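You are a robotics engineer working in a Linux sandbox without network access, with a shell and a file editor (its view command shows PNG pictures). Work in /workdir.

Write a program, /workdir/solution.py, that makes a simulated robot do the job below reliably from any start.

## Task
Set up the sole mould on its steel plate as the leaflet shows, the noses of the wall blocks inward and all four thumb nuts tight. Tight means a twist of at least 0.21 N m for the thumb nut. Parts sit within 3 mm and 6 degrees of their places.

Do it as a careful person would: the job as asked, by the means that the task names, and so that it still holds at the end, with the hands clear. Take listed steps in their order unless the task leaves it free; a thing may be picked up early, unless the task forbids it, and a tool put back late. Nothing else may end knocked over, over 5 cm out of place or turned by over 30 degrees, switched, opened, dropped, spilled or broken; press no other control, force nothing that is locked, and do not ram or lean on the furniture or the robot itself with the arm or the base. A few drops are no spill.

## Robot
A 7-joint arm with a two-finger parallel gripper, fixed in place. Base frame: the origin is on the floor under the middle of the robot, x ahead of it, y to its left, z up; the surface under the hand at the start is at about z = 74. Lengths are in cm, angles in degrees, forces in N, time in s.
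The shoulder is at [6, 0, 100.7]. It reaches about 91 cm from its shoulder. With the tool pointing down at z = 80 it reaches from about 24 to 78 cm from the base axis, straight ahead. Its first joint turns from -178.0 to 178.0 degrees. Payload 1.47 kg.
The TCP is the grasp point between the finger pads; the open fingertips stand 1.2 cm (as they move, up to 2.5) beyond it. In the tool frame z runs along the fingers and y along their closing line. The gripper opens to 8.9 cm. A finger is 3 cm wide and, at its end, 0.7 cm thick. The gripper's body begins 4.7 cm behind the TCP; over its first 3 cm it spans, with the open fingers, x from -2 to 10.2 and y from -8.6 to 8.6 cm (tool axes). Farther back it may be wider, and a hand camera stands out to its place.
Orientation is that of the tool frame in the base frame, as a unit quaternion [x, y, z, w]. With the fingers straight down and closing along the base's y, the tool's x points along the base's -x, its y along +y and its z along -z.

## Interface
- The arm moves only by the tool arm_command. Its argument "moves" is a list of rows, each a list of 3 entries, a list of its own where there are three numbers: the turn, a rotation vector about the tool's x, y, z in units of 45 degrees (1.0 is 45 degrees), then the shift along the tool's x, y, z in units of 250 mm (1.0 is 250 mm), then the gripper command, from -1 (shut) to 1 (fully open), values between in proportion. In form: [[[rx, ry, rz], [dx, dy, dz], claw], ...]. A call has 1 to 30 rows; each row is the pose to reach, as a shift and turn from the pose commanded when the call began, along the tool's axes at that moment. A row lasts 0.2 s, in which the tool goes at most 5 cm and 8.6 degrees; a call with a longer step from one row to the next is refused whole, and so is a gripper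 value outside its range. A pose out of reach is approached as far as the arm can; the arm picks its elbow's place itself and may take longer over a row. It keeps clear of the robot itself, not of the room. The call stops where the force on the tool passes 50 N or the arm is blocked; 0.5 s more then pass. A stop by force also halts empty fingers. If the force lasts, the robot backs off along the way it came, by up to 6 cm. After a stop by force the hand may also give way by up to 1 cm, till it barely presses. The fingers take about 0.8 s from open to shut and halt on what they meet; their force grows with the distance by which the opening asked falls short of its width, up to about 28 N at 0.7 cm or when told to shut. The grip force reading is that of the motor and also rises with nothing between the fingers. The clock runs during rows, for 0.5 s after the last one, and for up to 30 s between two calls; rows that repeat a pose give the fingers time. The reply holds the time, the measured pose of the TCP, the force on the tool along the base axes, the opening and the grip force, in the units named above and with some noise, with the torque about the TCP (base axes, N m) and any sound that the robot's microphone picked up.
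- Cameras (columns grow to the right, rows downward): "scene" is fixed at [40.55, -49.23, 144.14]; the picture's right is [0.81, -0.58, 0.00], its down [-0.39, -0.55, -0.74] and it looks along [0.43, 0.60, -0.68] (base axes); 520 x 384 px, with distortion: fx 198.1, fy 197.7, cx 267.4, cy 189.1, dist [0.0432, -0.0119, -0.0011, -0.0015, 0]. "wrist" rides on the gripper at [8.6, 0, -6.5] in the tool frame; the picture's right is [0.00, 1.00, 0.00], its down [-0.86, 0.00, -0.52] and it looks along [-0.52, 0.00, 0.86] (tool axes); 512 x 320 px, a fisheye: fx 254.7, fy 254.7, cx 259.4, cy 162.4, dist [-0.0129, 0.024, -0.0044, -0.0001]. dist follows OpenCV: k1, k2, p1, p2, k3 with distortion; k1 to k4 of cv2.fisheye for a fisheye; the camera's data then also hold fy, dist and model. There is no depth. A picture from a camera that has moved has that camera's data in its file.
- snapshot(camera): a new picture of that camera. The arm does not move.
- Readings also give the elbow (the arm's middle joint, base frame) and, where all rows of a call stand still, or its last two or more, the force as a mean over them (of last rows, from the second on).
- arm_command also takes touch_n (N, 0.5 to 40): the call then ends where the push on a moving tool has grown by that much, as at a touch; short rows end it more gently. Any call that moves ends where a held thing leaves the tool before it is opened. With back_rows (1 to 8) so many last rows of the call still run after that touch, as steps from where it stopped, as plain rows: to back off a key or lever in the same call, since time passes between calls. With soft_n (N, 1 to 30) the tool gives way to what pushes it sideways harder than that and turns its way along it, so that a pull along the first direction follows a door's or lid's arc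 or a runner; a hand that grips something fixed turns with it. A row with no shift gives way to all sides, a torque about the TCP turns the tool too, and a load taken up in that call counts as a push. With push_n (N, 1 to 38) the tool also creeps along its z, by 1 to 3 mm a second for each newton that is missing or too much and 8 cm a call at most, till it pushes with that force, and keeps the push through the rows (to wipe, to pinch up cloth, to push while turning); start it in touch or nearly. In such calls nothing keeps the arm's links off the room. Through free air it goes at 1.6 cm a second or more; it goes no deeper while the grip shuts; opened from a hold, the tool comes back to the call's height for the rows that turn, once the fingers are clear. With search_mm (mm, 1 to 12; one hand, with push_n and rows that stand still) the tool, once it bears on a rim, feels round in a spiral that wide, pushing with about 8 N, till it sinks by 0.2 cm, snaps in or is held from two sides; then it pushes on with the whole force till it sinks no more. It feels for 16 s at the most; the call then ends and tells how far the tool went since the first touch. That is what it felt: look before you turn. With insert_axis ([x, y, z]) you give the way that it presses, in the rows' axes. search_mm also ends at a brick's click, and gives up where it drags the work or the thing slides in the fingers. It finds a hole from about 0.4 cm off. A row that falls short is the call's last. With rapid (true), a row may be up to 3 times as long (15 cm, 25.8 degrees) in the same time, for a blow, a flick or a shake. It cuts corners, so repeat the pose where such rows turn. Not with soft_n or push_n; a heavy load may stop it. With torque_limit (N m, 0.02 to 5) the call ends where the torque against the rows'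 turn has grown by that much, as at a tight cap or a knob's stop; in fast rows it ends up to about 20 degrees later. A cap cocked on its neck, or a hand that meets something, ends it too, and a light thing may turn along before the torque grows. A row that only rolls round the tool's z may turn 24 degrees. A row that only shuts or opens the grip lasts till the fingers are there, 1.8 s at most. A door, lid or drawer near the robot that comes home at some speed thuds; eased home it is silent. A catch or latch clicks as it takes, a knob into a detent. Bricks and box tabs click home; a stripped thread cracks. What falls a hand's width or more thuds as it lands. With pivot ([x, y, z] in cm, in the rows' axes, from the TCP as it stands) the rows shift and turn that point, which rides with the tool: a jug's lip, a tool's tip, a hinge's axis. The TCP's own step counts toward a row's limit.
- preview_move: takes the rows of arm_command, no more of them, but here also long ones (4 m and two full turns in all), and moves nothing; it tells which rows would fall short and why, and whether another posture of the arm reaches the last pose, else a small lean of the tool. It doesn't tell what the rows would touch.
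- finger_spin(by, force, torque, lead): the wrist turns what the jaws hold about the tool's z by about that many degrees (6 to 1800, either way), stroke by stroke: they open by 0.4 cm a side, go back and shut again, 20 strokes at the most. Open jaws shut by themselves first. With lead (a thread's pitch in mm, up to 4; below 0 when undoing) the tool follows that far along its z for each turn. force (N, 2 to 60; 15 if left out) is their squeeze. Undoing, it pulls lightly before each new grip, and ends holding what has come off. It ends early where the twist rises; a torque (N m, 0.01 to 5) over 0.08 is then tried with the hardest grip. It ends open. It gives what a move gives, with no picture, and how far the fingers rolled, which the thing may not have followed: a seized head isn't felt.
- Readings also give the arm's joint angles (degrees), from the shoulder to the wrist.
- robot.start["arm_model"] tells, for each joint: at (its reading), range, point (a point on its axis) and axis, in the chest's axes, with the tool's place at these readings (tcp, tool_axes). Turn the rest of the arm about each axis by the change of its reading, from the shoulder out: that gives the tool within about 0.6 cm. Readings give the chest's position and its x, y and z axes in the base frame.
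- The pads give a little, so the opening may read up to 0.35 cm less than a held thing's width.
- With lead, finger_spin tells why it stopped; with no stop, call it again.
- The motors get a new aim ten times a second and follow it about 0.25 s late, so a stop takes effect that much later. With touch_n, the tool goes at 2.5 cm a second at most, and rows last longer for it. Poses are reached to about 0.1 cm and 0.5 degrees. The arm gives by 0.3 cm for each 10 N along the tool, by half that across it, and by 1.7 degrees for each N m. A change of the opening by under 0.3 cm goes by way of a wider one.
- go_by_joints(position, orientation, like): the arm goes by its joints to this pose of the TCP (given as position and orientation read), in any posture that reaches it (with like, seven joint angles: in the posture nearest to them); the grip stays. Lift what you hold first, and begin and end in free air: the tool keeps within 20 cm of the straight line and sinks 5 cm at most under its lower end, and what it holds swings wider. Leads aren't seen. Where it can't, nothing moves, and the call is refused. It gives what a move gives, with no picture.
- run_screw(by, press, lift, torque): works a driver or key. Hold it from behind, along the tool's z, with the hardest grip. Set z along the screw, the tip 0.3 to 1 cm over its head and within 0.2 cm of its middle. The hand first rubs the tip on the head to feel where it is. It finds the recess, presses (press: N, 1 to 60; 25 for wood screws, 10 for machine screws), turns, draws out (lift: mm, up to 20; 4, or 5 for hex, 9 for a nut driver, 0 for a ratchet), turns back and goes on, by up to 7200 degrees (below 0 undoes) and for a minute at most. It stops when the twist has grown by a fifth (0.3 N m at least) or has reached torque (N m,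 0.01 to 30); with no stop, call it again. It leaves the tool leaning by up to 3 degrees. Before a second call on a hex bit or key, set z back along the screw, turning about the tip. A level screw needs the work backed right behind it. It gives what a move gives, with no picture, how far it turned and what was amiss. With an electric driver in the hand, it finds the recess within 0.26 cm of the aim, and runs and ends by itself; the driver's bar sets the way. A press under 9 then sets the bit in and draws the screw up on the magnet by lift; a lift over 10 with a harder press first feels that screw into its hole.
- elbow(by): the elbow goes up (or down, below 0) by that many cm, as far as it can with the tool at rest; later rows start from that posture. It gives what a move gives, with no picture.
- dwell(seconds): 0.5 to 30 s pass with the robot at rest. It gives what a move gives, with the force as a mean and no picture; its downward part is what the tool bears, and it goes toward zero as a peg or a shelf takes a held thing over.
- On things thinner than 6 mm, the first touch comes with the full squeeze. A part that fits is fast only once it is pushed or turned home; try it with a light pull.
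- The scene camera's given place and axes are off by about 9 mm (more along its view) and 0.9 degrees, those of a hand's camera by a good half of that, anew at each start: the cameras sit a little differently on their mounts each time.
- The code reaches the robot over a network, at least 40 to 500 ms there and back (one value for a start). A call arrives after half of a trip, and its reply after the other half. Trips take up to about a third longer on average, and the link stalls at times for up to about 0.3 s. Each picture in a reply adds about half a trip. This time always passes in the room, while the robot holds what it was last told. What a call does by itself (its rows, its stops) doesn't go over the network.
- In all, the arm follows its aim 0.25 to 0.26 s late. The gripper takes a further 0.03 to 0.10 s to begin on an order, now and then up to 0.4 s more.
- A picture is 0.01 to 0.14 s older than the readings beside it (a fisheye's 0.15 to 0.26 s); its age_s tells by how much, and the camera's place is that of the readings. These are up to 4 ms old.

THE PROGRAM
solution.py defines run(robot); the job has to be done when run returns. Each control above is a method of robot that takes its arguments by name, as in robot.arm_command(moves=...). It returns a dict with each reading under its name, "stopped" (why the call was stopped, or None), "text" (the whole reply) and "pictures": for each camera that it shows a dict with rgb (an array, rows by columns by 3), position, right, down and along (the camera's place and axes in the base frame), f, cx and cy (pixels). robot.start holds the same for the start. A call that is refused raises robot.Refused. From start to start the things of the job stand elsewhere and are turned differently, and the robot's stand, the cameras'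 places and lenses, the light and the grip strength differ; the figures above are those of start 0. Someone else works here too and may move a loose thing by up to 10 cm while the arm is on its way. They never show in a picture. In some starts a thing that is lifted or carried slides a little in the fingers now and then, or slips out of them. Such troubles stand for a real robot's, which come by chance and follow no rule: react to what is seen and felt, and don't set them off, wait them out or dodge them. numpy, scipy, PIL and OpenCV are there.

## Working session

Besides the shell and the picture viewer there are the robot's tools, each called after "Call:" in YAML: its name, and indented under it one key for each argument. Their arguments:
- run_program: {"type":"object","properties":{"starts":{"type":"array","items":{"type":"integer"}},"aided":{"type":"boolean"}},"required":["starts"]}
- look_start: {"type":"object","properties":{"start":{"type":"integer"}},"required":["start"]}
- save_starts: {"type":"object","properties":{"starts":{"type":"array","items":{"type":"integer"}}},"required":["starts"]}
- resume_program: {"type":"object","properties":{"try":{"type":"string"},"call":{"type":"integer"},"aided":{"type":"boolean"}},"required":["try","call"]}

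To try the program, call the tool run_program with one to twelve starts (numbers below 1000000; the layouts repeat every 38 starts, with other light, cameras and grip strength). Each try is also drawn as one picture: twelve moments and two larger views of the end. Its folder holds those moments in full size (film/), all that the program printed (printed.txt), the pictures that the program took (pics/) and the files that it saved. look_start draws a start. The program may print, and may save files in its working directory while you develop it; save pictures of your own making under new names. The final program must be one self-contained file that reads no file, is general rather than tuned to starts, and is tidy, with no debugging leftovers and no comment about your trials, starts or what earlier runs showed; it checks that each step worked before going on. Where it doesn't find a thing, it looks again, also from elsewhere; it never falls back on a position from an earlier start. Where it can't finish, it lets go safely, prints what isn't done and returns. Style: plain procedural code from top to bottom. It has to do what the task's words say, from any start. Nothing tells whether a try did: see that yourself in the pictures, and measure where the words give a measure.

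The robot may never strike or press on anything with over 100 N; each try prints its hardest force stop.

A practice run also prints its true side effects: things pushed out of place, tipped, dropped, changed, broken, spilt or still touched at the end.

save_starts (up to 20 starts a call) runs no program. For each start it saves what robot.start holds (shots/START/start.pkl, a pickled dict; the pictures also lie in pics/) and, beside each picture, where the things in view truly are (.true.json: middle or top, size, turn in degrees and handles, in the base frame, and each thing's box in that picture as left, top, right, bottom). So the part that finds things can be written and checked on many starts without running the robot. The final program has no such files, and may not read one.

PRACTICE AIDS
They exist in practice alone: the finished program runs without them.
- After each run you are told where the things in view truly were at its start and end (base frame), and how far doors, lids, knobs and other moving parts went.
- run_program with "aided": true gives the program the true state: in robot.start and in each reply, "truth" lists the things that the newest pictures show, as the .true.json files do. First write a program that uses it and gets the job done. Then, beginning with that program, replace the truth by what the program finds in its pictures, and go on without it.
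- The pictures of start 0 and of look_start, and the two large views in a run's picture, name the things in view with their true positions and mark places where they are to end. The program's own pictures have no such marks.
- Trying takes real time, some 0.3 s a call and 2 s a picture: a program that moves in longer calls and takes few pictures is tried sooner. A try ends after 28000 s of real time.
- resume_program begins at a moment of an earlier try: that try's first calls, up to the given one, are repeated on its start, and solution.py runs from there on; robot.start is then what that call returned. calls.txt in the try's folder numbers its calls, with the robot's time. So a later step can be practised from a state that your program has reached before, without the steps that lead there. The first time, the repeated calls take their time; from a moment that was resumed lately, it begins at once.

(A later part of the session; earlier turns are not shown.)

```bash
cd /workdir && ls && wc -l src/*.py && cat src/1_*.py src/2_*.py
```

```text
build.sh
pics
runs
shots
solution.py
src
src_015
start0
tmp
tools
  133 src/1_geometry.py
   72 src/2_things.py
  442 src/3_vision.py
  195 src/4_motion.py
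  149 src/5_survey.py
  267 src/6_handling.py
  133 src/7_steps.py
 1391 total
"""Set up the sole mould: sole bed, arch pad, heel and toe pads, wall blocks, covers, thumb nuts.

Lengths are in cm and angles in degrees. A pose is a 4 x 4 matrix. The frame of a part
has its origin under the part's middle; that of the plate lies on the plate's top, with
x toward the toe. The dict called job carries the robot and all that is known so far.
"""
from functools import cache
from itertools import product

import cv2
import numpy as np
from numpy.linalg import inv, norm
from scipy.optimize import least_squares
from scipy.spatial import KDTree
from scipy.spatial.transform import Rotation


class GiveUp(Exception):
    """A step cannot be finished."""


class Slipped(Exception):
    """The held part has left the fingers."""


# ---------------------------------------------------------------- poses and outlines

def wrap(angle):
    return (angle + 180) % 360 - 180


def twist(six):
    """The pose with this shift and this rotation vector."""
    matrix = np.eye(4)
    matrix[:3, :3] = Rotation.from_rotvec(six[3:], degrees=True).as_matrix()
    matrix[:3, 3] = six[:3]
    return matrix


def untwist(matrix):
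    return np.r_[matrix[:3, 3], Rotation.from_matrix(matrix[:3, :3]).as_rotvec(degrees=True)]


def pose(x=0, y=0, z=0, yaw=0):
    cos, sin = np.cos(np.radians(yaw)), np.sin(np.radians(yaw))
    return np.array([[cos, -sin, 0, x], [sin, cos, 0, y], [0, 0, 1, z], [0, 0, 0, 1]], float)


def apply(matrix, points):
    return np.asarray(points, float) @ matrix[:3, :3].T + matrix[:3, 3]


def turned_about(point, rotation):
    return pose(*point) @ twist([0, 0, 0, *rotation]) @ inv(pose(*point))


def yaw_of(matrix):
    return np.degrees(np.arctan2(matrix[1, 0], matrix[0, 0]))


def tilt_of(matrix):
    return np.degrees(np.arccos(min(1, abs(matrix[2, 2]))))


def ring(x, y, radius, count=20):
    angle = np.arange(count) * 2 * np.pi / count
    return np.c_[x + radius * np.cos(angle), y + radius * np.sin(angle)]


def box(x0, x1, y0, y1):
    (x0, x1), (y0, y1) = sorted((x0, x1)), sorted((y0, y1))
    return np.array([(x0, y0), (x1, y0), (x1, y1), (x0, y1)], float)


def rounded(x, half_x, half_y, radius):
    corners = []
    for quarter, (side_x, side_y) in enumerate([(1, 1), (-1, 1), (-1, -1), (1, -1)]):
        angle = np.radians(90 * quarter + np.linspace(2, 88, 5))
        corners.append(np.c_[x + side_x * (half_x - radius) + radius * np.cos(angle),
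                             side_y * (half_y - radius) + radius * np.sin(angle)])
    return np.vstack(corners)


def mirrored(half):
    """The counter-clockwise outline made of this half and its mirror image in the x axis."""
    half = np.array(half, float)
    whole = np.vstack([half, half[half[:, 1] != 0][::-1] * [1, -1]])
    return whole if cv2.contourArea(whole.astype(np.float32), True) > 0 else whole[::-1]


def corners_of(low, high):
    return np.array([(x, y, z) for x in (low[0], high[0]) for y in (low[1], high[1]) for z in (low[2], high[2])])


TOP, FOOT, UPRIGHT, ON_TOP, UNDER = range(5)
RELIEF_CELL = 0.04


def solid(prisms, holes=(), pockets=(), feet=(), bevel=0.0, step=0.2):
    """Points on the edges, and a height map, of upright prisms (outline, low, high) with holes, pockets and feet."""
    height = max(high for _, _, high in prisms)
    prisms = [(outline, low + bevel, high - 0.7 * bevel) for outline, low, high in prisms]
    loops = [(outline, low, high, [(TOP, high), (FOOT, low)] if high > low else [(ON_TOP, high)], 0.15 * bevel)
             for outline, low, high in prisms]
    loops += [(hole[::-1], 0, 0, [(ON_TOP, height), (UNDER, 0)], 0) for hole in holes]
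    loops += [(pocket[::-1], 0, 0, [(ON_TOP, height)], 0) for pocket in pockets]
    loops += [(foot, 0, 0, [(UNDER, 0)], 0) for foot in feet]
    rows = []
    for outline, low, high, levels, inset in loops:
        sides = np.roll(outline, -1, 0) - outline
        along = sides / norm(sides, axis=1, keepdims=True)
        outward = along[:, ::-1] * [1, -1]
        for i, corner in enumerate(outline):
            count = max(1, round(norm(sides[i]) / step))
            for share in (np.arange(count) + 0.5) / count:
                point = corner + share * sides[i] - inset * outward[i]
                rows += [[*point, z, *along[i], 0, *outward[i], *outward[i], high - low, sort] for sort, z in levels]
            for z in np.arange(low + step, high - step / 2, step):
                rows.append([*corner, z, 0, 0, 1, *outward[i], *outward[i - 1], high - low, UPRIGHT])
    rows = np.array(rows)
    extent = np.abs(rows[:, :2]).max(0) + 0.5
    relief = np.zeros((2 * extent[::-1] / RELIEF_CELL).astype(int), np.float32)
    for outline, _, high in sorted(prisms, key=lambda prism: prism[2]) + [(pocket, 0, 0) for pocket in pockets]:
        cv2.fillPoly(relief, [np.round((outline + extent) / RELIEF_CELL).astype(np.int32)], float(high))
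    face = relief.copy()
    for hole in holes:
        cv2.fillPoly(face, [np.round((hole + extent) / RELIEF_CELL).astype(np.int32)], 0)
    return dict(points=rows[:, :3], along=rows[:, 3:6], outward=rows[:, 6:8], outward_before=rows[:, 8:10],
                wall=rows[:, 10], sort=rows[:, 11], height=height, extent=extent, outline=prisms[0][0],
                radius=norm(rows[:, :2], axis=1).max(), relief=cv2.erode(relief, np.ones((5, 5))),
                face=np.argwhere(face[::3, ::3] > 0)[:, ::-1] * 3 * RELIEF_CELL - extent)


# ---------------------------------------------------------------- the things of the job

BENCH_Z = 74.0
PLATE_THICKNESS = 1.4
PLATE_HALF = np.array([17.0, 10.0])
SURVEY_SPOTS = [(-44, -18), (-44, 12), (-24, 10), (-18, -18), (0, 12), (8, -18), (26, 12), (46, 10), (40, -18)]
POSTS = [(x, y) for y in (7.0, -7.0) for x in (-8.8, 8.8)]
LABELS = [box(-16.1, -11.5, -9.1, -7.5), box(11.5, 16.1, -9.1, -7.5)]
RIBS = [box(x - 0.22, x + 0.22, 5.24 * side, 9.1 * side) for x in (-6.9, -2.3, 2.3, 6.9) for side in (1, -1)]
RIBS += [box(-7.12, 7.12, 8.87 * side, 9.39 * side) for side in (1, -1)]
PINS = [(x, y * side, height) for side in (1, -1) for x, y, height in
        [(-13.9, 1.4, 2.0), (13.9, 2.1, 2.0), (-4.6, 7.6, 1.4), (0, 7.6, 1.4), (4.6, 7.6, 1.4)]]
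PINS += [(-8, 0, 0.8), (6, 0, 0.8)]
PLATE = solid([(label, 0, 0) for label in LABELS] + [(rib, 0, 0.8) for rib in RIBS]
              + [(ring(x, y, 0.39, 12), 0, height) for x, y, height in PINS]
              + [(ring(x, y, 0.9), 0, 2.75) for x, y in POSTS]
              + [(ring(x, y, 0.37, 12), 2.75, 4.75) for x, y in POSTS], step=0.25)

SOLE = mirrored([(-11.05, 0), (-10.9, 0.85), (-10.5, 1.6), (-10, 2.15), (-9, 2.73), (-8, 2.9), (-7, 2.88),
                 (-6, 2.8), (-5, 2.68), (-4, 2.55), (-3, 2.48), (-2, 2.52), (-1, 2.65), (0, 2.83), (1, 3.05),
                 (2, 3.27), (3, 3.5), (4, 3.7), (5, 3.73), (6, 3.6), (7, 3.38), (8, 3.03), (9, 2.55),
                 (10, 1.85), (10.6, 1.15), (10.95, 0.5), (11.05, 0)]) - [0.09, 0]
HEEL = mirrored([(-3.83, 3.13), (-0.05, 4.86), (3.8, 4.86), (3.8, 3.36), (2.9, 3.2), (2.0, 2.83), (1.25, 2.25),
                 (0.68, 1.5), (0.38, 0.75), (0.28, 0)])
TOE = mirrored([(3.83, 3.13), (0.05, 4.86), (-3.8, 4.86), (-3.8, 3.28), (-2.9, 3.0), (-2.0, 2.52), (-1.25, 1.9),
                (-0.68, 1.2), (-0.36, 0.55), (-0.26, 0)])


def wall_block(length, hue, x):
    """A wall block with its nose toward -x."""
    half = length / 2
    outline = mirrored([(half, 1.99), (0.6 - half, 1.99), (-half, 1.2)])
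    return dict(shape=solid([(outline, 0, 2.8)], [ring(half - 1.15, 0, 0.46)], bevel=0.15), hue=hue, period=360,
                grips=[(0, 0, 90), (0.3, 0, 0)], tips=1.55, entry=1.75,
                places=[pose(x, side * (8.75 - half), 0, side * 90) for side in (1, -1)])


def pad(outline, hue, side, hole_y):
    """A pad that is hollow toward the middle of the plate; it can be gripped by its back, a horn or a shoulder."""
    grips = [(side * 1.5, 0, 90), (side * -3.4, 4, 0), (side * -3.4, -4, 0),
             (side * -0.9, 3.8, side * -32), (side * -0.9, -3.8, side * 32)]
    holes = [ring(side * 2.1, y, 0.46) for y in (hole_y, -hole_y)]
    return dict(shape=solid([(outline, 0, 2.8)], holes, bevel=0.15), hue=hue, period=360,
                grips=grips, tips=1.55, entry=2.35, places=[pose(side * 11.8)])


# The kinds of part, in the order of the leaflet.
# period: the turn after which a part looks the same (0: round). lies_at: the heights over the bench at which it is sought.
# grips: (x, y, yaw), closing along their own y; the first one suits the plate. tips: fingertips over the part's foot.
# entry: the height over its place at which it meets pins or rims. rests_at: the height to which it then sinks.
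KINDS = {
    'sole bed': dict(shape=solid([(SOLE, 0, 1.3)], [ring(-8, 0, 0.46), ring(6, 0, 0.46)],
                                 [rounded(-1.8, 2.27, 1.47, 0.8)], bevel=0.05),
                     shade='dark', period=360, grips=[(-2.7, 0, 0), (-8, 0, 0), (1, 0, 0)], tips=0.3, entry=1.15,
                     places=[pose()]),
    'arch pad': dict(shape=solid([(rounded(0, 2.2, 1.4, 0.7), 0, 1.4)], bevel=0.22), shade='white', period=180,
                     grips=[(0, 0, 0), (0, 0, 90)], tips=0.85, entry=0.8, places=[pose(-1.8, 0, 0.5)]),
    'heel pad': pad(HEEL, 46, -1, 1.4),
    'toe pad': pad(TOE, 22, 1, 2.1),
    'red wall block': wall_block(5.3, 1, -4.6),
    'blue wall block': wall_block(5.4, 222, 0),
    'green wall block': wall_block(4.6, 132, 4.6),
    'slotted cover': dict(shape=solid([(rounded(0, 10.39, 1.59, 0.4), 0, 0.8)],
                                      [ring(-8.8, 0, 0.46), ring(8.8, 0, 0.46), rounded(0, 6.6, 0.49, 0.47)], bevel=0.08),
                          shade='steel', period=180, lies_at=[1.0, 0], grips=[(0, 0, 0), (4, 0, 0), (-4, 0, 0)], tips=0.2,
                          entry=2.0, places=[pose(0, y, 2.8) for y in (7, -7)]),
    'thumb nut': dict(shape=solid([(ring(0, 0, 1.35, 36), 0.45, 1.5)], [ring(0, 0, 0.42)], feet=[ring(0, 0, 0.8)], bevel=0.06),
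                      hue=42, period=0, grips=[(0, 0, yaw) for yaw in range(0, 180, 15)], tips=0.42, entry=1.2, rests_at=0.7,
                      places=[pose(x, y, 3.6) for x, y in POSTS]),
}
```

```bash
cd /workdir && cat src/3_*.py src/4_*.py
```

```text
# ---------------------------------------------------------------- seeing

CAMERA_IN_TOOL = pose(8.63, 0, -6.49, 90) @ twist([0, 0, 0, -31.12, 0, 0])


def tip_length(gap):
    """How far the fingertips stand beyond the TCP at this opening."""
    return np.sqrt(5.5 ** 2 - (gap / 2 - 0.9) ** 2) - 2.97


def hand_boxes(gap):
    """Fingers, knuckles, body and camera as boxes: lowest and highest x, |y| and z in the tool frame."""
    inner, tip = gap / 2, tip_length(gap)
    return np.array([[(-1.5, inner, tip - 4), (1.5, inner + 0.85, tip)],
                     [(-1.5, inner, tip - 4), (1.5, inner + 1.25, tip - 1.4)],
                     [(-2, inner, tip - 6), (2, inner + 2.2, tip - 3.7)],
                     [(-1.7, inner + 1, tip - 6), (1.7, inner + 4.5, tip - 4.6)],
                     [(-3, 0, -25), (3, 8.6, -4.7)],
                     [(0, 0, -14), (11, 3.5, -4.7)]])


def sample(image, x, y):
    rows = len(x)
    if rows == 0:
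        return np.zeros(x.shape + image.shape[2:])
    values = cv2.remap(image, np.float32(x).reshape(rows, -1), np.float32(y).reshape(rows, -1), cv2.INTER_LINEAR)
    return values.reshape(x.shape + image.shape[2:])


def project(view, points):
    lens = view['lens']
    local = apply(inv(view['camera']), points)
    radius = np.hypot(local[..., 0], local[..., 1]) + 1e-9
    angle = np.arctan2(radius, local[..., 2])
    scale = angle * np.polyval([*lens['dist'][::-1], 1], np.minimum(angle, 1.5) ** 2) / radius
    return np.stack([lens['cx'] + lens['f'] * scale * local[..., 0],
                     lens['cy'] + lens['fy'] * scale * local[..., 1]], -1)


def sight_lines(lens, pixels):
    """Unit vectors, in the camera's axes, through these pixels."""
    plane = (pixels - [lens['cx'], lens['cy']]) / [lens['f'], lens['fy']]
    radius = angle = norm(plane, axis=1) + 1e-9
    for _ in range(8):
        angle = radius / np.polyval([*lens['dist'][::-1], 1], angle ** 2)
    return np.c_[plane * (np.sin(angle) / radius)[:, None], np.cos(angle)]


def make_view(picture, gap, mount):
    """A picture of the hand camera, balanced to grey, with its poses and a mask of what the fingers leave clear."""
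    given = np.eye(4)
    axes = np.array([picture['right'], picture['down'], picture['along']]).T
    given[:3, :3], given[:3, 3] = Rotation.from_matrix(axes).as_matrix(), picture['position']
    image = picture['rgb'].astype(np.float32)
    greyish = image[(image.min(2) > 0.75 * image.max(2)) & (image.min(2) > 60)]
    if len(greyish) > 1000:
        image *= 150 / np.median(greyish, axis=0)
    view = dict(given=given, camera=given @ mount, tool=given @ inv(CAMERA_IN_TOOL), lens=picture, image=image)
    clear = np.zeros(image.shape[:2], np.uint8)
    cv2.circle(clear, (round(picture['cx']), round(picture['cy'])), round(1.07 * picture['f']), 1, -1)
    for side in (1, -1):
        for low, high in hand_boxes(gap)[:4]:
            corners = apply(view['tool'], corners_of(low, high) * [1, side, 1])
            cv2.fillConvexPoly(clear, cv2.convexHull(np.int32(project(view, corners))), 0)
    view['clear'] = cv2.erode(clear, np.ones((7, 7)), borderValue=0).astype(np.float32)
    return view


def facing_edges(shape, eye, chosen):
    """Which of the chosen edge points face this place (or these places), given in the shape's frame."""
    sort, toward = shape['sort'][chosen], eye[..., None, :] - shape['points'][chosen]
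    facing = (toward[..., :2] * shape['outward'][chosen]).sum(-1)
    facing_before = (toward[..., :2] * shape['outward_before'][chosen]).sum(-1)
    broad = 255 * shape['wall'][chosen] * facing / (toward ** 2).sum(-1) > 3.5
    near_side = np.isin(sort, (TOP, ON_TOP)) == (toward[..., 2] > 0)
    return np.select([sort == UPRIGHT, sort >= ON_TOP, near_side],
                     [facing * facing_before < 0, near_side, (facing <= 0) | broad], facing > 0)


def visible_edges(shape, eye):
    """The edge points that face this place and are not hidden by the shape itself."""
    chosen = np.flatnonzero(facing_edges(shape, eye, slice(None)))
    if eye[2] < shape['height'] + 3:
        return chosen
    points = shape['points'][chosen]
    toward = eye - points
    shares = np.outer((shape['height'] - points[:, 2]) / toward[:, 2], np.linspace(0, 1, int(10 * shape['height'])))
    rays = points[:, None] + toward[:, None] * shares[..., None]
    cells = (rays[..., :2] + shape['extent']) / RELIEF_CELL
    return chosen[(sample(shape['relief'], cells[..., 0], cells[..., 1]) < rays[..., 2] + 0.05).all(1)]


def seek_edges(view, points, along, reach):
    """For each point the nearest strong edge within reach pixels: its pixel, its normal and its contrast."""
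    pixels = project(view, points)
    tangent = project(view, points + 0.01 * along) - pixels
    tangent /= norm(tangent, axis=1, keepdims=True) + 1e-12
    normal = tangent[:, ::-1] * [1, -1]
    offsets = np.arange(-reach - 1, reach + 1.01, 0.25)
    grid = (pixels[:, None, None] + normal[:, None, None] * offsets[:, None, None]
            + tangent[:, None, None] * np.array([-1.2, -0.4, 0.4, 1.2])[:, None])
    profile = sample(view['image'], grid[..., 0], grid[..., 1]).mean(2)
    slope, offsets = norm(profile[:, 6:] - profile[:, :-6], axis=2), offsets[3:-3]
    middle = slope[:, 1:-1]
    merit = ((middle >= slope[:, :-2]) & (middle > slope[:, 2:])) * np.sqrt(middle)
    best = (merit * np.exp(-0.5 * (offsets[1:-1] / reach) ** 2)).argmax(1) + 1
    before, peak, after = (slope[np.arange(len(best)), best + k] for k in (-1, 0, 1))
    found = (merit.max(1) > 0) & (peak > 9)
    shift = offsets[best] + 0.125 * (before - after) / np.minimum(before - 2 * peak + after, -1e-6)
    return pixels + normal * (shift * found)[:, None], normal, peak * found


def fit(views, shape, start, slack, pivot=None, reaches=(4, 3, 2, 1.5), top_only=False):
    """Move a shape till its edges lie on those in the views; gives its pose and the share of edge points that do.

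    slack tells how far it may shift and turn in the axes of pivot, reaches how far off an edge is sought in each round.
    """
    pivot = start if pivot is None else pivot
    units = np.diag(slack)[np.flatnonzero(slack)]

    def moved(values):
        return pivot @ twist(values @ units) @ inv(pivot) @ start

    def misses(values):
        placed = moved(values)
        return np.concatenate([((project(view, apply(placed, points)) - pixels) * normal).sum(1)
                               for view, points, pixels, normal, _ in matches])

    values = np.zeros(len(units))
    for reach in reaches:
        placed, matches = moved(values), []
        for view in views:
            chosen = visible_edges(shape, apply(inv(placed), view['camera'][:3, 3]))
            chosen = chosen[np.isin(shape['sort'][chosen], (TOP, ON_TOP)) | (not top_only)]
            chosen = chosen[sample(view['clear'], *project(view, apply(placed, shape['points'][chosen])).T) > 0.5]
            if len(chosen) > 0:
                points, along = shape['points'][chosen], shape['along'][chosen] @ placed[:3, :3].T
                matches.append((view, points, *seek_edges(view, apply(placed, points), along, reach)))
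        if sum(len(match[1]) for match in matches) < 20:
            return start, 0.0
        contrast = np.concatenate([match[4] for match in matches])
        miss = misses(values)
        slopes = np.array([misses(values + 1e-3 * unit) - miss for unit in np.eye(len(units))]).T / 1e-3
        step = np.zeros(len(units))
        for spread in reach * np.array([1, 0.6, 0.35, 0.35, 0.35, 0.35, 0.35, 0.35]):
            weight = np.minimum(contrast / 40, 1) / (1 + ((miss + slopes @ step) / spread) ** 2) ** 2
            step = -np.linalg.solve(slopes.T @ (slopes * weight[:, None]) + np.eye(len(units)),
                                    slopes.T @ (weight * miss) + values)
        values += step
    return moved(values), np.mean((contrast > 0) & (np.abs(misses(values)) < 0.9))


def from_above(views, frame, half, cell):
    """The xy plane of frame, out to half, as the views show it, and a mask of where they do."""
    x, y = np.meshgrid(*(np.arange(-h, h + cell / 2, cell) for h in half))
    points = apply(frame, np.stack([x, y, 0 * x], -1))
    image, best = np.full(x.shape + (3,), 150, np.float32), np.zeros(x.shape)
    for view in views:
        u, v = np.moveaxis(project(view, points), -1, 0)
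        toward = view['camera'][:3, 3] - points
        merit = (sample(view['clear'], u, v) > 0.5) * toward[..., 2] / norm(toward, axis=2) ** 3
        merit[toward[..., 2] < 0.45 * norm(toward, axis=2)] = 0
        image[merit > best] = sample(view['image'], u, v)[merit > best]
        best = np.maximum(best, merit)
    return image, best > 0


def ramp(values, low, high):
    return np.clip((values - low) / (high - low), 0, 1).astype(np.float32)


def likeness(image, kind, cell):
    """How much each pixel of a picture from above looks like the top of this kind, from 0 to 1."""
    hue, saturation, value = cv2.split(cv2.cvtColor(image, cv2.COLOR_RGB2HSV))
    if 'hue' in kind:
        tolerance = 14 if kind['hue'] < 90 else 35
        tinted = ramp(np.abs(wrap(hue - kind['hue'])), 1.5 * tolerance, 0.7 * tolerance) * ramp(saturation, 0.15, 0.35)
        return np.maximum(tinted, 0.9 * ramp(value, 180, 205) * ramp(saturation, 0.5, 0.4)) if kind['period'] == 0 else tinted
    grey = ramp(saturation, 0.45, 0.3)
    if kind['shade'] == 'dark':
        return grey * ramp(value, 115, 90)
    if kind['shade'] == 'steel':
        return grey * ramp(value, 45, 65)
    around = cv2.medianBlur(np.uint8(np.clip(value * 0.7, 1, 255)), 2 * int(4.5 / cell) + 1) / 0.7
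    return grey * ramp(value / around, 1.04, 1.16)


def correlate(image, points, weights, yaw, cell):
    """At each pixel, the weighted mean of the image over these points, turned by yaw and moved there."""
    cells = np.round(points @ pose(yaw=yaw)[:2, :2].T / cell).astype(int)
    half = np.abs(cells).max(0)
    kernel = np.zeros(2 * half[::-1] + 1, np.float32)
    np.add.at(kernel, tuple((cells + half).T[::-1]), weights / len(points))
    return cv2.filter2D(image, -1, kernel, borderType=cv2.BORDER_CONSTANT)


def best_places(score_at, yaws, frame, half, cell, apart, count):
    """The highest peaks of score_at(yaw), at least apart from each other, as (pose, score)."""
    best, best_yaw = score_at(yaws[0]), yaws[0]
    for yaw in yaws[1:]:
        score = score_at(yaw)
        best, best_yaw = np.maximum(best, score), np.where(score > best, yaw, best_yaw)
    best_yaw = np.broadcast_to(best_yaw, best.shape)
    places = []
    for _ in range(count):
        row, column = np.unravel_index(best.argmax(), best.shape)
        places.append((frame @ pose(column * cell - half[0], row * cell - half[1], 0, best_yaw[row, column]),
                       best[row, column]))
        cv2.circle(best, (int(column), int(row)), int(apart / cell), -1.0, -1)
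    return places


def find_plate(view, yaws):
    """The plate's pose by its dark ribs and white labels, and how well they match."""
    frame, half, cell = pose(*view['camera'][:2, 3], BENCH_Z + PLATE_THICKNESS + 0.3), (45, 45), 0.25
    image, seen = from_above([view], frame, half, cell)
    grey = np.log(cv2.GaussianBlur(image.mean(2), (0, 0), 0.6) + 10)
    seen = cv2.erode(np.uint8(seen), np.ones((9, 9)))
    dark = ramp(cv2.morphologyEx(grey, cv2.MORPH_BLACKHAT, np.ones((9, 9))), 0.1, 0.5) * seen
    light = ramp(cv2.morphologyEx(grey, cv2.MORPH_TOPHAT, np.ones((13, 13))), 0.1, 0.4) * seen
    dark, light = (cv2.GaussianBlur(layer, (0, 0), 0.8) for layer in (dark, light))
    ribs, labels, bare = (solid([(outline, 0, 1) for outline in outlines])['face']
                          for outlines in (RIBS, LABELS, [box(-12, 12, 1.5, 4), box(-12, 12, -4, -1.5)]))

    def score_at(yaw):
        return (correlate(dark, ribs, 1, yaw, cell) - correlate(dark + light, bare, 1, yaw, cell)
                + 0.4 * correlate(light, labels, 1, yaw, cell))

    placed, score = best_places(score_at, yaws, frame, half, cell, 10, 1)[0]
    return pose(z=-0.3) @ placed, score


def edge_directions(image, known, blur):
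    """The doubled direction of the picture's gradient as two layers, of length about 1 on an edge."""
    smooth = cv2.GaussianBlur(image, (0, 0), 0.7)
    across, down = cv2.Sobel(smooth, -1, 1, 0) / 8, cv2.Sobel(smooth, -1, 0, 1) / 8
    direction = ((across + 1j * down) ** 2).sum(2) / ((across ** 2 + down ** 2).sum(2) + 40) * known
    return [cv2.GaussianBlur(np.float32(part), (0, 0), blur) for part in (direction.real, direction.imag)]


def guess_upright(views, kind, frame, half, count):
    """Poses and scores at which a kind's top shows best, standing on the xy plane of frame within half of its origin."""
    shape = kind['shape']
    cell = np.clip(max(shape['radius'] / 22, max(half) / 150), 0.12, 0.25)
    wider = np.add(half, shape['radius'] + 0.5)
    image, seen = from_above(views, frame @ pose(z=shape['height']), wider, cell)
    like = likeness(image, kind, cell) * seen
    real, imaginary = edge_directions(image, cv2.erode(np.uint8(seen), np.ones((7, 7))), 0.6)
    rim = np.isin(shape['sort'], (TOP, ON_TOP))
    rim_points, rim_direction = shape['points'][rim, :2], (shape['outward'][rim] @ [1, 1j]) ** 2
    x, y = np.meshgrid(*(np.arange(-h, h + cell / 2, cell) for h in wider))
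    allowed = np.float32((np.abs(x) <= half[0]) & (np.abs(y) <= half[1]))

    def score_at(yaw):
        weights = rim_direction * np.exp(2j * np.radians(yaw))
        edges = (correlate(real, rim_points, weights.real, yaw, cell)
                 + correlate(imaginary, rim_points, weights.imag, yaw, cell))
        return edges * correlate(like, shape['face'], 1, yaw, cell) * allowed

    yaws = np.arange(0, max(kind['period'], 1), min(8, np.degrees(2.5 * cell / shape['radius'])))
    return best_places(score_at, yaws, frame, wider, cell, max(2.5, 0.35 * shape['radius']), count)


def find_upright(views, name, frame, half, count):
    """Parts of this name that stand on the xy plane of frame within half of its origin."""
    kind, found = KINDS[name], []
    for guess, score in guess_upright(views, kind, frame, half, count):
        if score > 0.35:
            fits = [fit(views, kind['shape'], guess @ pose(yaw=yaw), [1, 1, 0, 0, 0, 10 * bool(kind['period'])])
                    for yaw in ((0, 90, 180, 270) if 'block' in name else (0,))]
            placed, support = max(fits, key=lambda result: result[1])
            found.append(dict(name=name, pose=placed, support=support, score=score, failed=[]))
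    return found


def match_poses(views, layers, shape, poses):
    """For many poses at once, how well the shape's edges and colour agree with the views."""
    chosen = np.arange(0, len(shape['points']), len(shape['points']) // 90 | 1)
    inside = np.pad(shape['face'][::len(shape['face']) // 20], ((0, 0), (0, 1)), constant_values=0.6 * shape['height'])
    turns, shifts = poses[:, :3, :3].transpose(0, 2, 1), poses[:, None, :3, 3]
< truncated lines 281-322 >
..., 1)
        if (like * covered).sum() > 0.3 * covered.sum():
            like *= 1 - covered / 2
    return np.dstack([*edge_directions(view['image'], view['clear'], blur), cv2.GaussianBlur(like, (0, 0), blur), view['clear']])


def find_anyhow(views, name, spot, half, others):
    """The part of this name, if any, that lies in whatever way near a spot on the bench and is none of the others."""
    kind, random = KINDS[name], np.random.default_rng(0)
    shape = kind['shape']
    middle = np.array([0, 0, shape['height'] / 2])

    def unclaimed(poses):
        return outside_of(others, poses[:, :3, :3] @ middle + poses[:, :3, 3])

    seeds = np.array([guess for view in views[:3] for z in (0, 1.6, 3.2, 4.8)
                      for guess, _ in guess_upright([view], kind, pose(*spot) @ pose(z=z), half, 2 + 2 * len(kind['places']))])
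    poses = np.concatenate([seeds, jittered(np.repeat(seeds, 30, 0), middle, 0.4, 40 / shape['radius'], random)]
                           + [jittered(np.repeat(seeds, 120, 0), middle, 0.5, 90, random)] * int(shape['radius'] < 4))
    for blur, keep, spreads in [(2.5, 80, (0.4, 0.3, 0.2)), (1.2, 30, (0.15, 0.1, 0.06))]:
        layers = [evidence(view, kind, others, blur) for view in views]
        poses = poses[np.argsort(-match_poses(views, layers, shape, poses) * unclaimed(poses))[:keep]]
        for spread in spreads:
            trials = jittered(np.repeat(poses, 30, 0), middle, spread, 60 * spread / shape['radius'], random)
            trials[::30] = poses
            scores = (match_poses(views, layers, shape, trials) * unclaimed(trials)).reshape(-1, 30)
            poses = trials[30 * np.arange(len(poses)) + scores.argmax(1)]
    starts = list(poses[np.argsort(-scores.max(1))[:8]])
    starts = starts[:4] + [starts[0] @ turned_about(middle, turn) for turn in [(0, 0, 180), (0, 0, 90), (0, 0, -90), (180, 0, 0)]]
    fits = [fit(views, shape, start, [0.5, 0.5, 0.5, 10, 10, 10 * bool(kind['period'])]) for start in starts]
    poses, support = (np.array(column) for column in zip(*fits))
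    scores = match_poses(views, layers, shape, poses) * unclaimed(poses)
    best = int(np.argmax(scores * support * np.where(poses[:, 2, 2] < -0.3, 0.85, 1)))
    print('   ANYHOW', name, untwist(poses[best]).round(1), 'tilt', round(tilt_of(poses[best])), [(round(float(s), 2), round(float(f[1]), 2)) for s, f in zip(scores, fits)], best)  #D
    if scores[best] < 0.3 or support[best] < 0.5:
        return []
    over = 180 if poses[best, 2, 2] < 0 and name not in ('sole bed', 'thumb nut') else 0
    return [dict(name=name, pose=poses[best] @ turned_about(middle, (over, 0, 0)), support=support[best],
                 score=scores[best], failed=[])]


def match_features(views):
    """For each two views, their given camera poses and the sight lines to the features that both show."""
    sift = cv2.SIFT_create(900, contrastThreshold=0.02)
    features = []
    for view in views:
        grey = cv2.cvtColor(view['lens']['rgb'], cv2.COLOR_RGB2GRAY)
        grey, clear = (cv2.resize(layer, None, fx=2, fy=2, interpolation=cv2.INTER_CUBIC)
                       for layer in (grey, np.uint8(view['clear'])))
        points, descriptors = sift.detectAndCompute(grey, clear)
        if len(points) > 20:
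            pixels = np.array([point.pt for point in points]) / 2 - 0.375
            features.append((view['given'], sight_lines(view['lens'], pixels), descriptors))
    pairs = []
    for i, (given_a, lines_a, descriptors_a) in enumerate(features):
        for given_b, lines_b, descriptors_b in features[:i]:
            good = [best for best, second in cv2.BFMatcher().knnMatch(descriptors_a, descriptors_b, k=2)
                    if best.distance < 0.65 * second.distance]
            if len(good) >= 5 and norm((given_a - given_b)[:3, 3]) > 4:
                pairs.append((given_a, lines_a[[match.queryIdx for match in good]],
                              given_b, lines_b[[match.trainIdx for match in good]]))
    return pairs


def calibrate_mount(pairs):
    """How the camera truly sits on the hand: so that the sight lines to features seen twice meet."""
    def misses(six):
        pixels = [np.asarray(six) * 0.5]
        for given_a, lines_a, given_b, lines_b in pairs:
            a, b = given_a @ twist(six), given_b @ twist(six)
            base = (b - a)[:3, 3]
            normal_a, normal_b = np.cross(base, lines_a @ a[:3, :3].T), np.cross(base, lines_b @ b[:3, :3].T)
            pixels.append(255 * (normal_a * (lines_b @ b[:3, :3].T)).sum(1)
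                          / np.sqrt((normal_a ** 2 + normal_b ** 2).sum(1) + 1e-9))
        return np.concatenate(pixels)

    six = np.zeros(6)
    for spread in (4, 1.5, 0.4):
        six = least_squares(misses, six, loss='cauchy', f_scale=spread, xtol=1e-4).x
    return twist(six)


def triangulate(pairs, mount):
    """The places of the features whose sight lines meet."""
    places = []
    for given_a, lines_a, given_b, lines_b in pairs:
        a, b = given_a @ mount, given_b @ mount
        lines_a, lines_b, base = lines_a @ a[:3, :3].T, lines_b @ b[:3, :3].T, (b - a)[:3, 3]
        normal = np.cross(lines_a, lines_b)
        sine = norm(normal, axis=1) + 1e-9
        depth = (np.cross(base, lines_b) * normal).sum(1) / sine ** 2
        good = (np.abs(normal @ base) < 0.1 * sine) & (sine > 0.12) & (depth > 10)
        places.append((a[:3, 3] + lines_a * depth[:, None])[good])
    return np.vstack(places)


def leaflet_points(features, frame):
    """Points all over the leaning leaflet, from the printed features that stand high behind the plate."""
    local = apply(inv(frame), features)
    high = np.unique(np.round(local[(local[:, 2] > 2) & (local[:, 1] > 12) & (np.abs(local[:, 0]) < 35)], 0), axis=0)
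    high = high[KDTree(high).query_ball_point(high, 4, return_length=True) >= 5] if len(high) else high
    if len(high) < 20:
        return np.zeros((0, 3))
    plane = least_squares(lambda p: p[0] + high[:, ::2] @ p[1:] - high[:, 1], [np.median(high[:, 1]), 0, 0], loss='cauchy')
    x = high[np.abs(plane.fun) < 1, 0]
    grid = np.mgrid[x.min() - 3:x.max() + 3.5:1.0, 0:27:1.0].reshape(2, -1).T
    return apply(frame, np.c_[grid[:, 0], plane.x[0] + grid @ plane.x[1:], grid[:, 1]])


def bin_points(views, frame):
    """Points that look red in all views that show them: the bin."""
    grid = apply(frame, np.mgrid[-70:70:1.5, -10:50:1.5, 3.5:13:1.5].reshape(3, -1).T)
    seen, red = np.zeros((2, len(grid)))
    for view in views:
        u, v = project(view, grid).T
        clear = sample(view['clear'], u, v) > 0.5
        seen += clear
        red += clear * sample(likeness(view['image'], KINDS['red wall block'], 1), u, v)
    return grid[(seen >= 2) & (red > 0.75 * seen)]


# ---------------------------------------------------------------- moving

SHOULDER = np.array([6.0, 0.0, 100.7])
UPPER_ARM, FOREARM = 29.77, 35.12
FULL_GAP = 8.9
LEAST_SPAN = 15.5
EASY_SPAN = 62.5
FULL_SPAN = 64.5
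CLEAR_HEIGHT = BENCH_Z + 16
DOWN = twist([0, 0, 0, 0, 180, 0])


def note(job, reply):
    job['reading'] = reply
    job['tool'] = np.eye(4)
    job['tool'][:3, :3], job['tool'][:3, 3] = Rotation.from_quat(reply['orientation']).as_matrix(), reply['position']
    if job['held'] is not None and (reply['finger_gap'] < 0.8 or 'left the tool' in (reply['stopped'] or '')):
        raise Slipped
    return reply


def look(job):
    picture = job['robot'].snapshot(camera='wrist')['pictures']['wrist']
    view = make_view(picture, job['reading']['finger_gap'], job['mount'])
    job['tool'] = view['tool']
    return view


def azimuth(point):
    return np.degrees(np.arctan2(point[1], point[0] - SHOULDER[0]))


def radius_of(point):
    return norm(point[:2] - SHOULDER[:2])


def to_polar(tool):
    """A tool pose as radius and azimuth about the shoulder, height, roll (about that of the last joint) and lean."""
    level = pose(yaw=-azimuth(tool[:3, 3])) @ tool
    axis = np.cross([0, 0, -1], level[:3, 2])
    lean = axis * tilt_of(tool) / max(norm(axis), 1e-9)
    roll = -yaw_of(twist([0, 0, 0, *-lean]) @ level)
    return np.array([radius_of(tool[:3, 3]), azimuth(tool[:3, 3]), tool[2, 3], roll, lean[0], lean[1]])


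def from_polar(polar):
    radius, bearing, z, roll, lean_x, lean_y = polar
    return pose(*SHOULDER[:2], 0, bearing) @ twist([radius, 0, z, lean_x, lean_y, 0]) @ pose(yaw=180 - roll) @ DOWN


def wrist_of(tool):
    """Where the wrist is, from the shoulder, at this tool pose."""
    flange = apply(tool, [0, 0, -24.7]) - SHOULDER
    across = flange - (flange @ tool[:3, 2]) * tool[:3, 2]
    return flange - 7.6 * across / norm(across)


def span(tool):
    """How far the arm must stretch for this tool pose; the straight arm spans 64.9."""
    return norm(wrist_of(tool))


def wrist_bend(tool):
    """About how far the wrist is bent down at this tool pose; near 0 it would flip over."""
    wrist = wrist_of(tool)
    inner = np.arccos(np.clip((wrist @ wrist + FOREARM ** 2 - UPPER_ARM ** 2) / (2 * norm(wrist) * FOREARM), -1, 1))
    lean = np.arcsin(tool[:2, 2] @ wrist[:2] / norm(wrist[:2]))
    return 77.25 + np.degrees(np.arcsin(wrist[2] / norm(wrist)) - inner - lean)


def leaned_into_reach(tool, point, limit):
    """The tool pose, leaned outward about this point as little as lets the arm span it."""
    axis = pose(yaw=azimuth(point))[:3, 1]
    for angle in np.arange(0, 45, 0.25):
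        leaned = turned_about(point, -angle * axis) @ tool
        if span(leaned) <= limit:
            break
    return leaned


def raised(tool, height):
    """The tool pose that much higher, drawn toward the shoulder where the arm would not span it."""
    tool = pose(z=height) @ tool
    while span(tool) > FULL_SPAN:
        tool[:3, 3] -= 0.1 * pose(yaw=azimuth(tool[:3, 3]))[:3, 0]
    return tool


def clearance(tool, gap, points):
    """The least distance of the hand from these points (below 0 where one is inside it)."""
    local = apply(inv(tool), points)
    local[:, 1] = np.abs(local[:, 1])
    least = 10.0
    for low, high in hand_boxes(gap):
        beyond = np.maximum(low - local, local - high)
        least = (norm(np.maximum(beyond, 0), axis=1) + np.minimum(beyond.max(1), 0)).min(initial=least)
    return least


def command(job, poses, **options):
    """Run through these tool poses in one call."""
    steps = [untwist(inv(job['tool']) @ tool) for tool in poses]
    claw = 2 * job['opening'] / FULL_GAP - 1
    moves = [[(step[3:] / 45).tolist(), (step[:3] / 25).tolist(), float(claw)] for step in steps]
    return note(job, job['robot'].arm_command(moves=moves, **options))


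def straight(job, goal, step=2.0, **options):
    """A short move along a line."""
    start, change = job['tool'], untwist(inv(job['tool']) @ goal)
    count = int(min(28, max(1, np.ceil(norm(change[:3]) / step), np.ceil(norm(change[3:]) / 6))))
    return command(job, [start @ twist(change * k / count) for k in [*range(1, count + 1), count]], **options)


def empty_hand_lift(tool):
    """How much an empty hand at this pose must rise to pass over everything."""
    return max(0, CLEAR_HEIGHT - tool[2, 3])


def travel(job, goal, lift):
    """A move round the shoulder, raised by lift(pose), that keeps the last joint within its range."""
    for _ in range(6):
        start, end = to_polar(job['tool']), to_polar(goal)
        joint = job['reading']['joint angles'][6]
        start[3] = joint + wrap(start[3] - joint)
        for count in range(1, 200):
            shares = np.r_[0, np.cumsum(np.minimum(np.minimum(np.arange(1, count + 1), np.arange(count, 0, -1)), 3))]
            path = [from_polar(start + (end - start) * share / shares[-1]) for share in shares[1:]]
            path = [job['tool']] + [raised(tool, lift(tool)) for tool in path]
            steps = np.array([untwist(inv(a) @ b) for a, b in zip(path, path[1:])])
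            if norm(steps[:, :3], axis=1).max() < 4.5 and norm(steps[:, 3:], axis=1).max() < 8:
                break
        if command(job, (path[1:] + path[-1:])[:22])['stopped']:
            return False
        if count < 22:
            return True
    return False


def untwine(job):
    """In free air, bring an arm whose elbow has wandered sideways back into its plain posture."""
    joints, polar = job['reading']['joint angles'], to_polar(job['tool'])
    if abs(joints[2]) > 20 or abs(joints[4]) > 80:
        plain = [polar[1], joints[1], 0, joints[3], 0, wrist_bend(job['tool']), polar[3]]
        try:
            note(job, job['robot'].go_by_joints(position=job['tool'][:3, 3].tolist(), like=np.array(plain).tolist(),
                                                orientation=Rotation.from_matrix(job['tool'][:3, :3]).as_quat().tolist()))
        except job['robot'].Refused:
            note(job, job['robot'].elbow(by=12))
        print('   untwine', np.round(joints), np.round(plain), np.round(job['reading']['joint angles']), DEV['n'])  #D


def settle(job, goal, tolerance=0.06):
    """Take up what is left of the way to a nearby goal; tells whether the tool is about there."""
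    for attempt in range(4):
        left = untwist(inv(job['tool']) @ goal)
        if attempt == 3 or norm(left[:3]) < tolerance and norm(left[3:]) < 7 * tolerance:
            return norm(left[:3]) < 0.4 and norm(left[3:]) < 2
        straight(job, goal)


def go(job, goal, lift=empty_hand_lift):
    """Rise by lift(pose), cross over short of the bench's back, and come down to the goal."""
    for extra in (0, 5):
        if lift(job['tool']) + extra > 0.5:
            straight(job, raised(job['tool'], lift(job['tool']) + extra), step=3)
        start, end = to_polar(job['tool']), to_polar(raised(goal, lift(goal) + extra))
        corners = [[job['inner'], *polar[1:]] for polar in (start, end)
                   if polar[0] > job['inner'] + 3 and abs(start[1] - end[1]) > 12]
        if all(travel(job, from_polar(polar), lift) for polar in corners + [end]):
            if job['held'] is None:
                untwine(job)
            if lift(goal) + extra > 0.05:
                straight(job, goal)
            return
    raise GiveUp('the way of the arm is blocked')


def set_opening(job, opening):
    job['opening'] = opening
    return command(job, [job['tool']] * 2)


def view_pose(job, target, distance, roll, lean):
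    """A tool pose, leaned outward as near to lean as suits the arm, from which the camera has the target in its middle."""
    tools = []
    for angle in sorted(range(-10, 70), key=lambda angle: abs(angle - lean)):
        tool = from_polar([radius_of(target), azimuth(target), 0, roll, 0, -angle])
        tool[:3, 3] += target - apply(tool @ CAMERA_IN_TOOL, [0, 0, distance])
        if LEAST_SPAN + 5 < span(tool) < EASY_SPAN and wrist_bend(tool) > 18 and clearance(tool, FULL_GAP, job['tall']) > 2:
            return tool
        tools.append(tool)
    return min(tools, key=lambda tool: max(span(tool) - EASY_SPAN, LEAST_SPAN + 5 - span(tool), 18 - wrist_bend(tool)))
```

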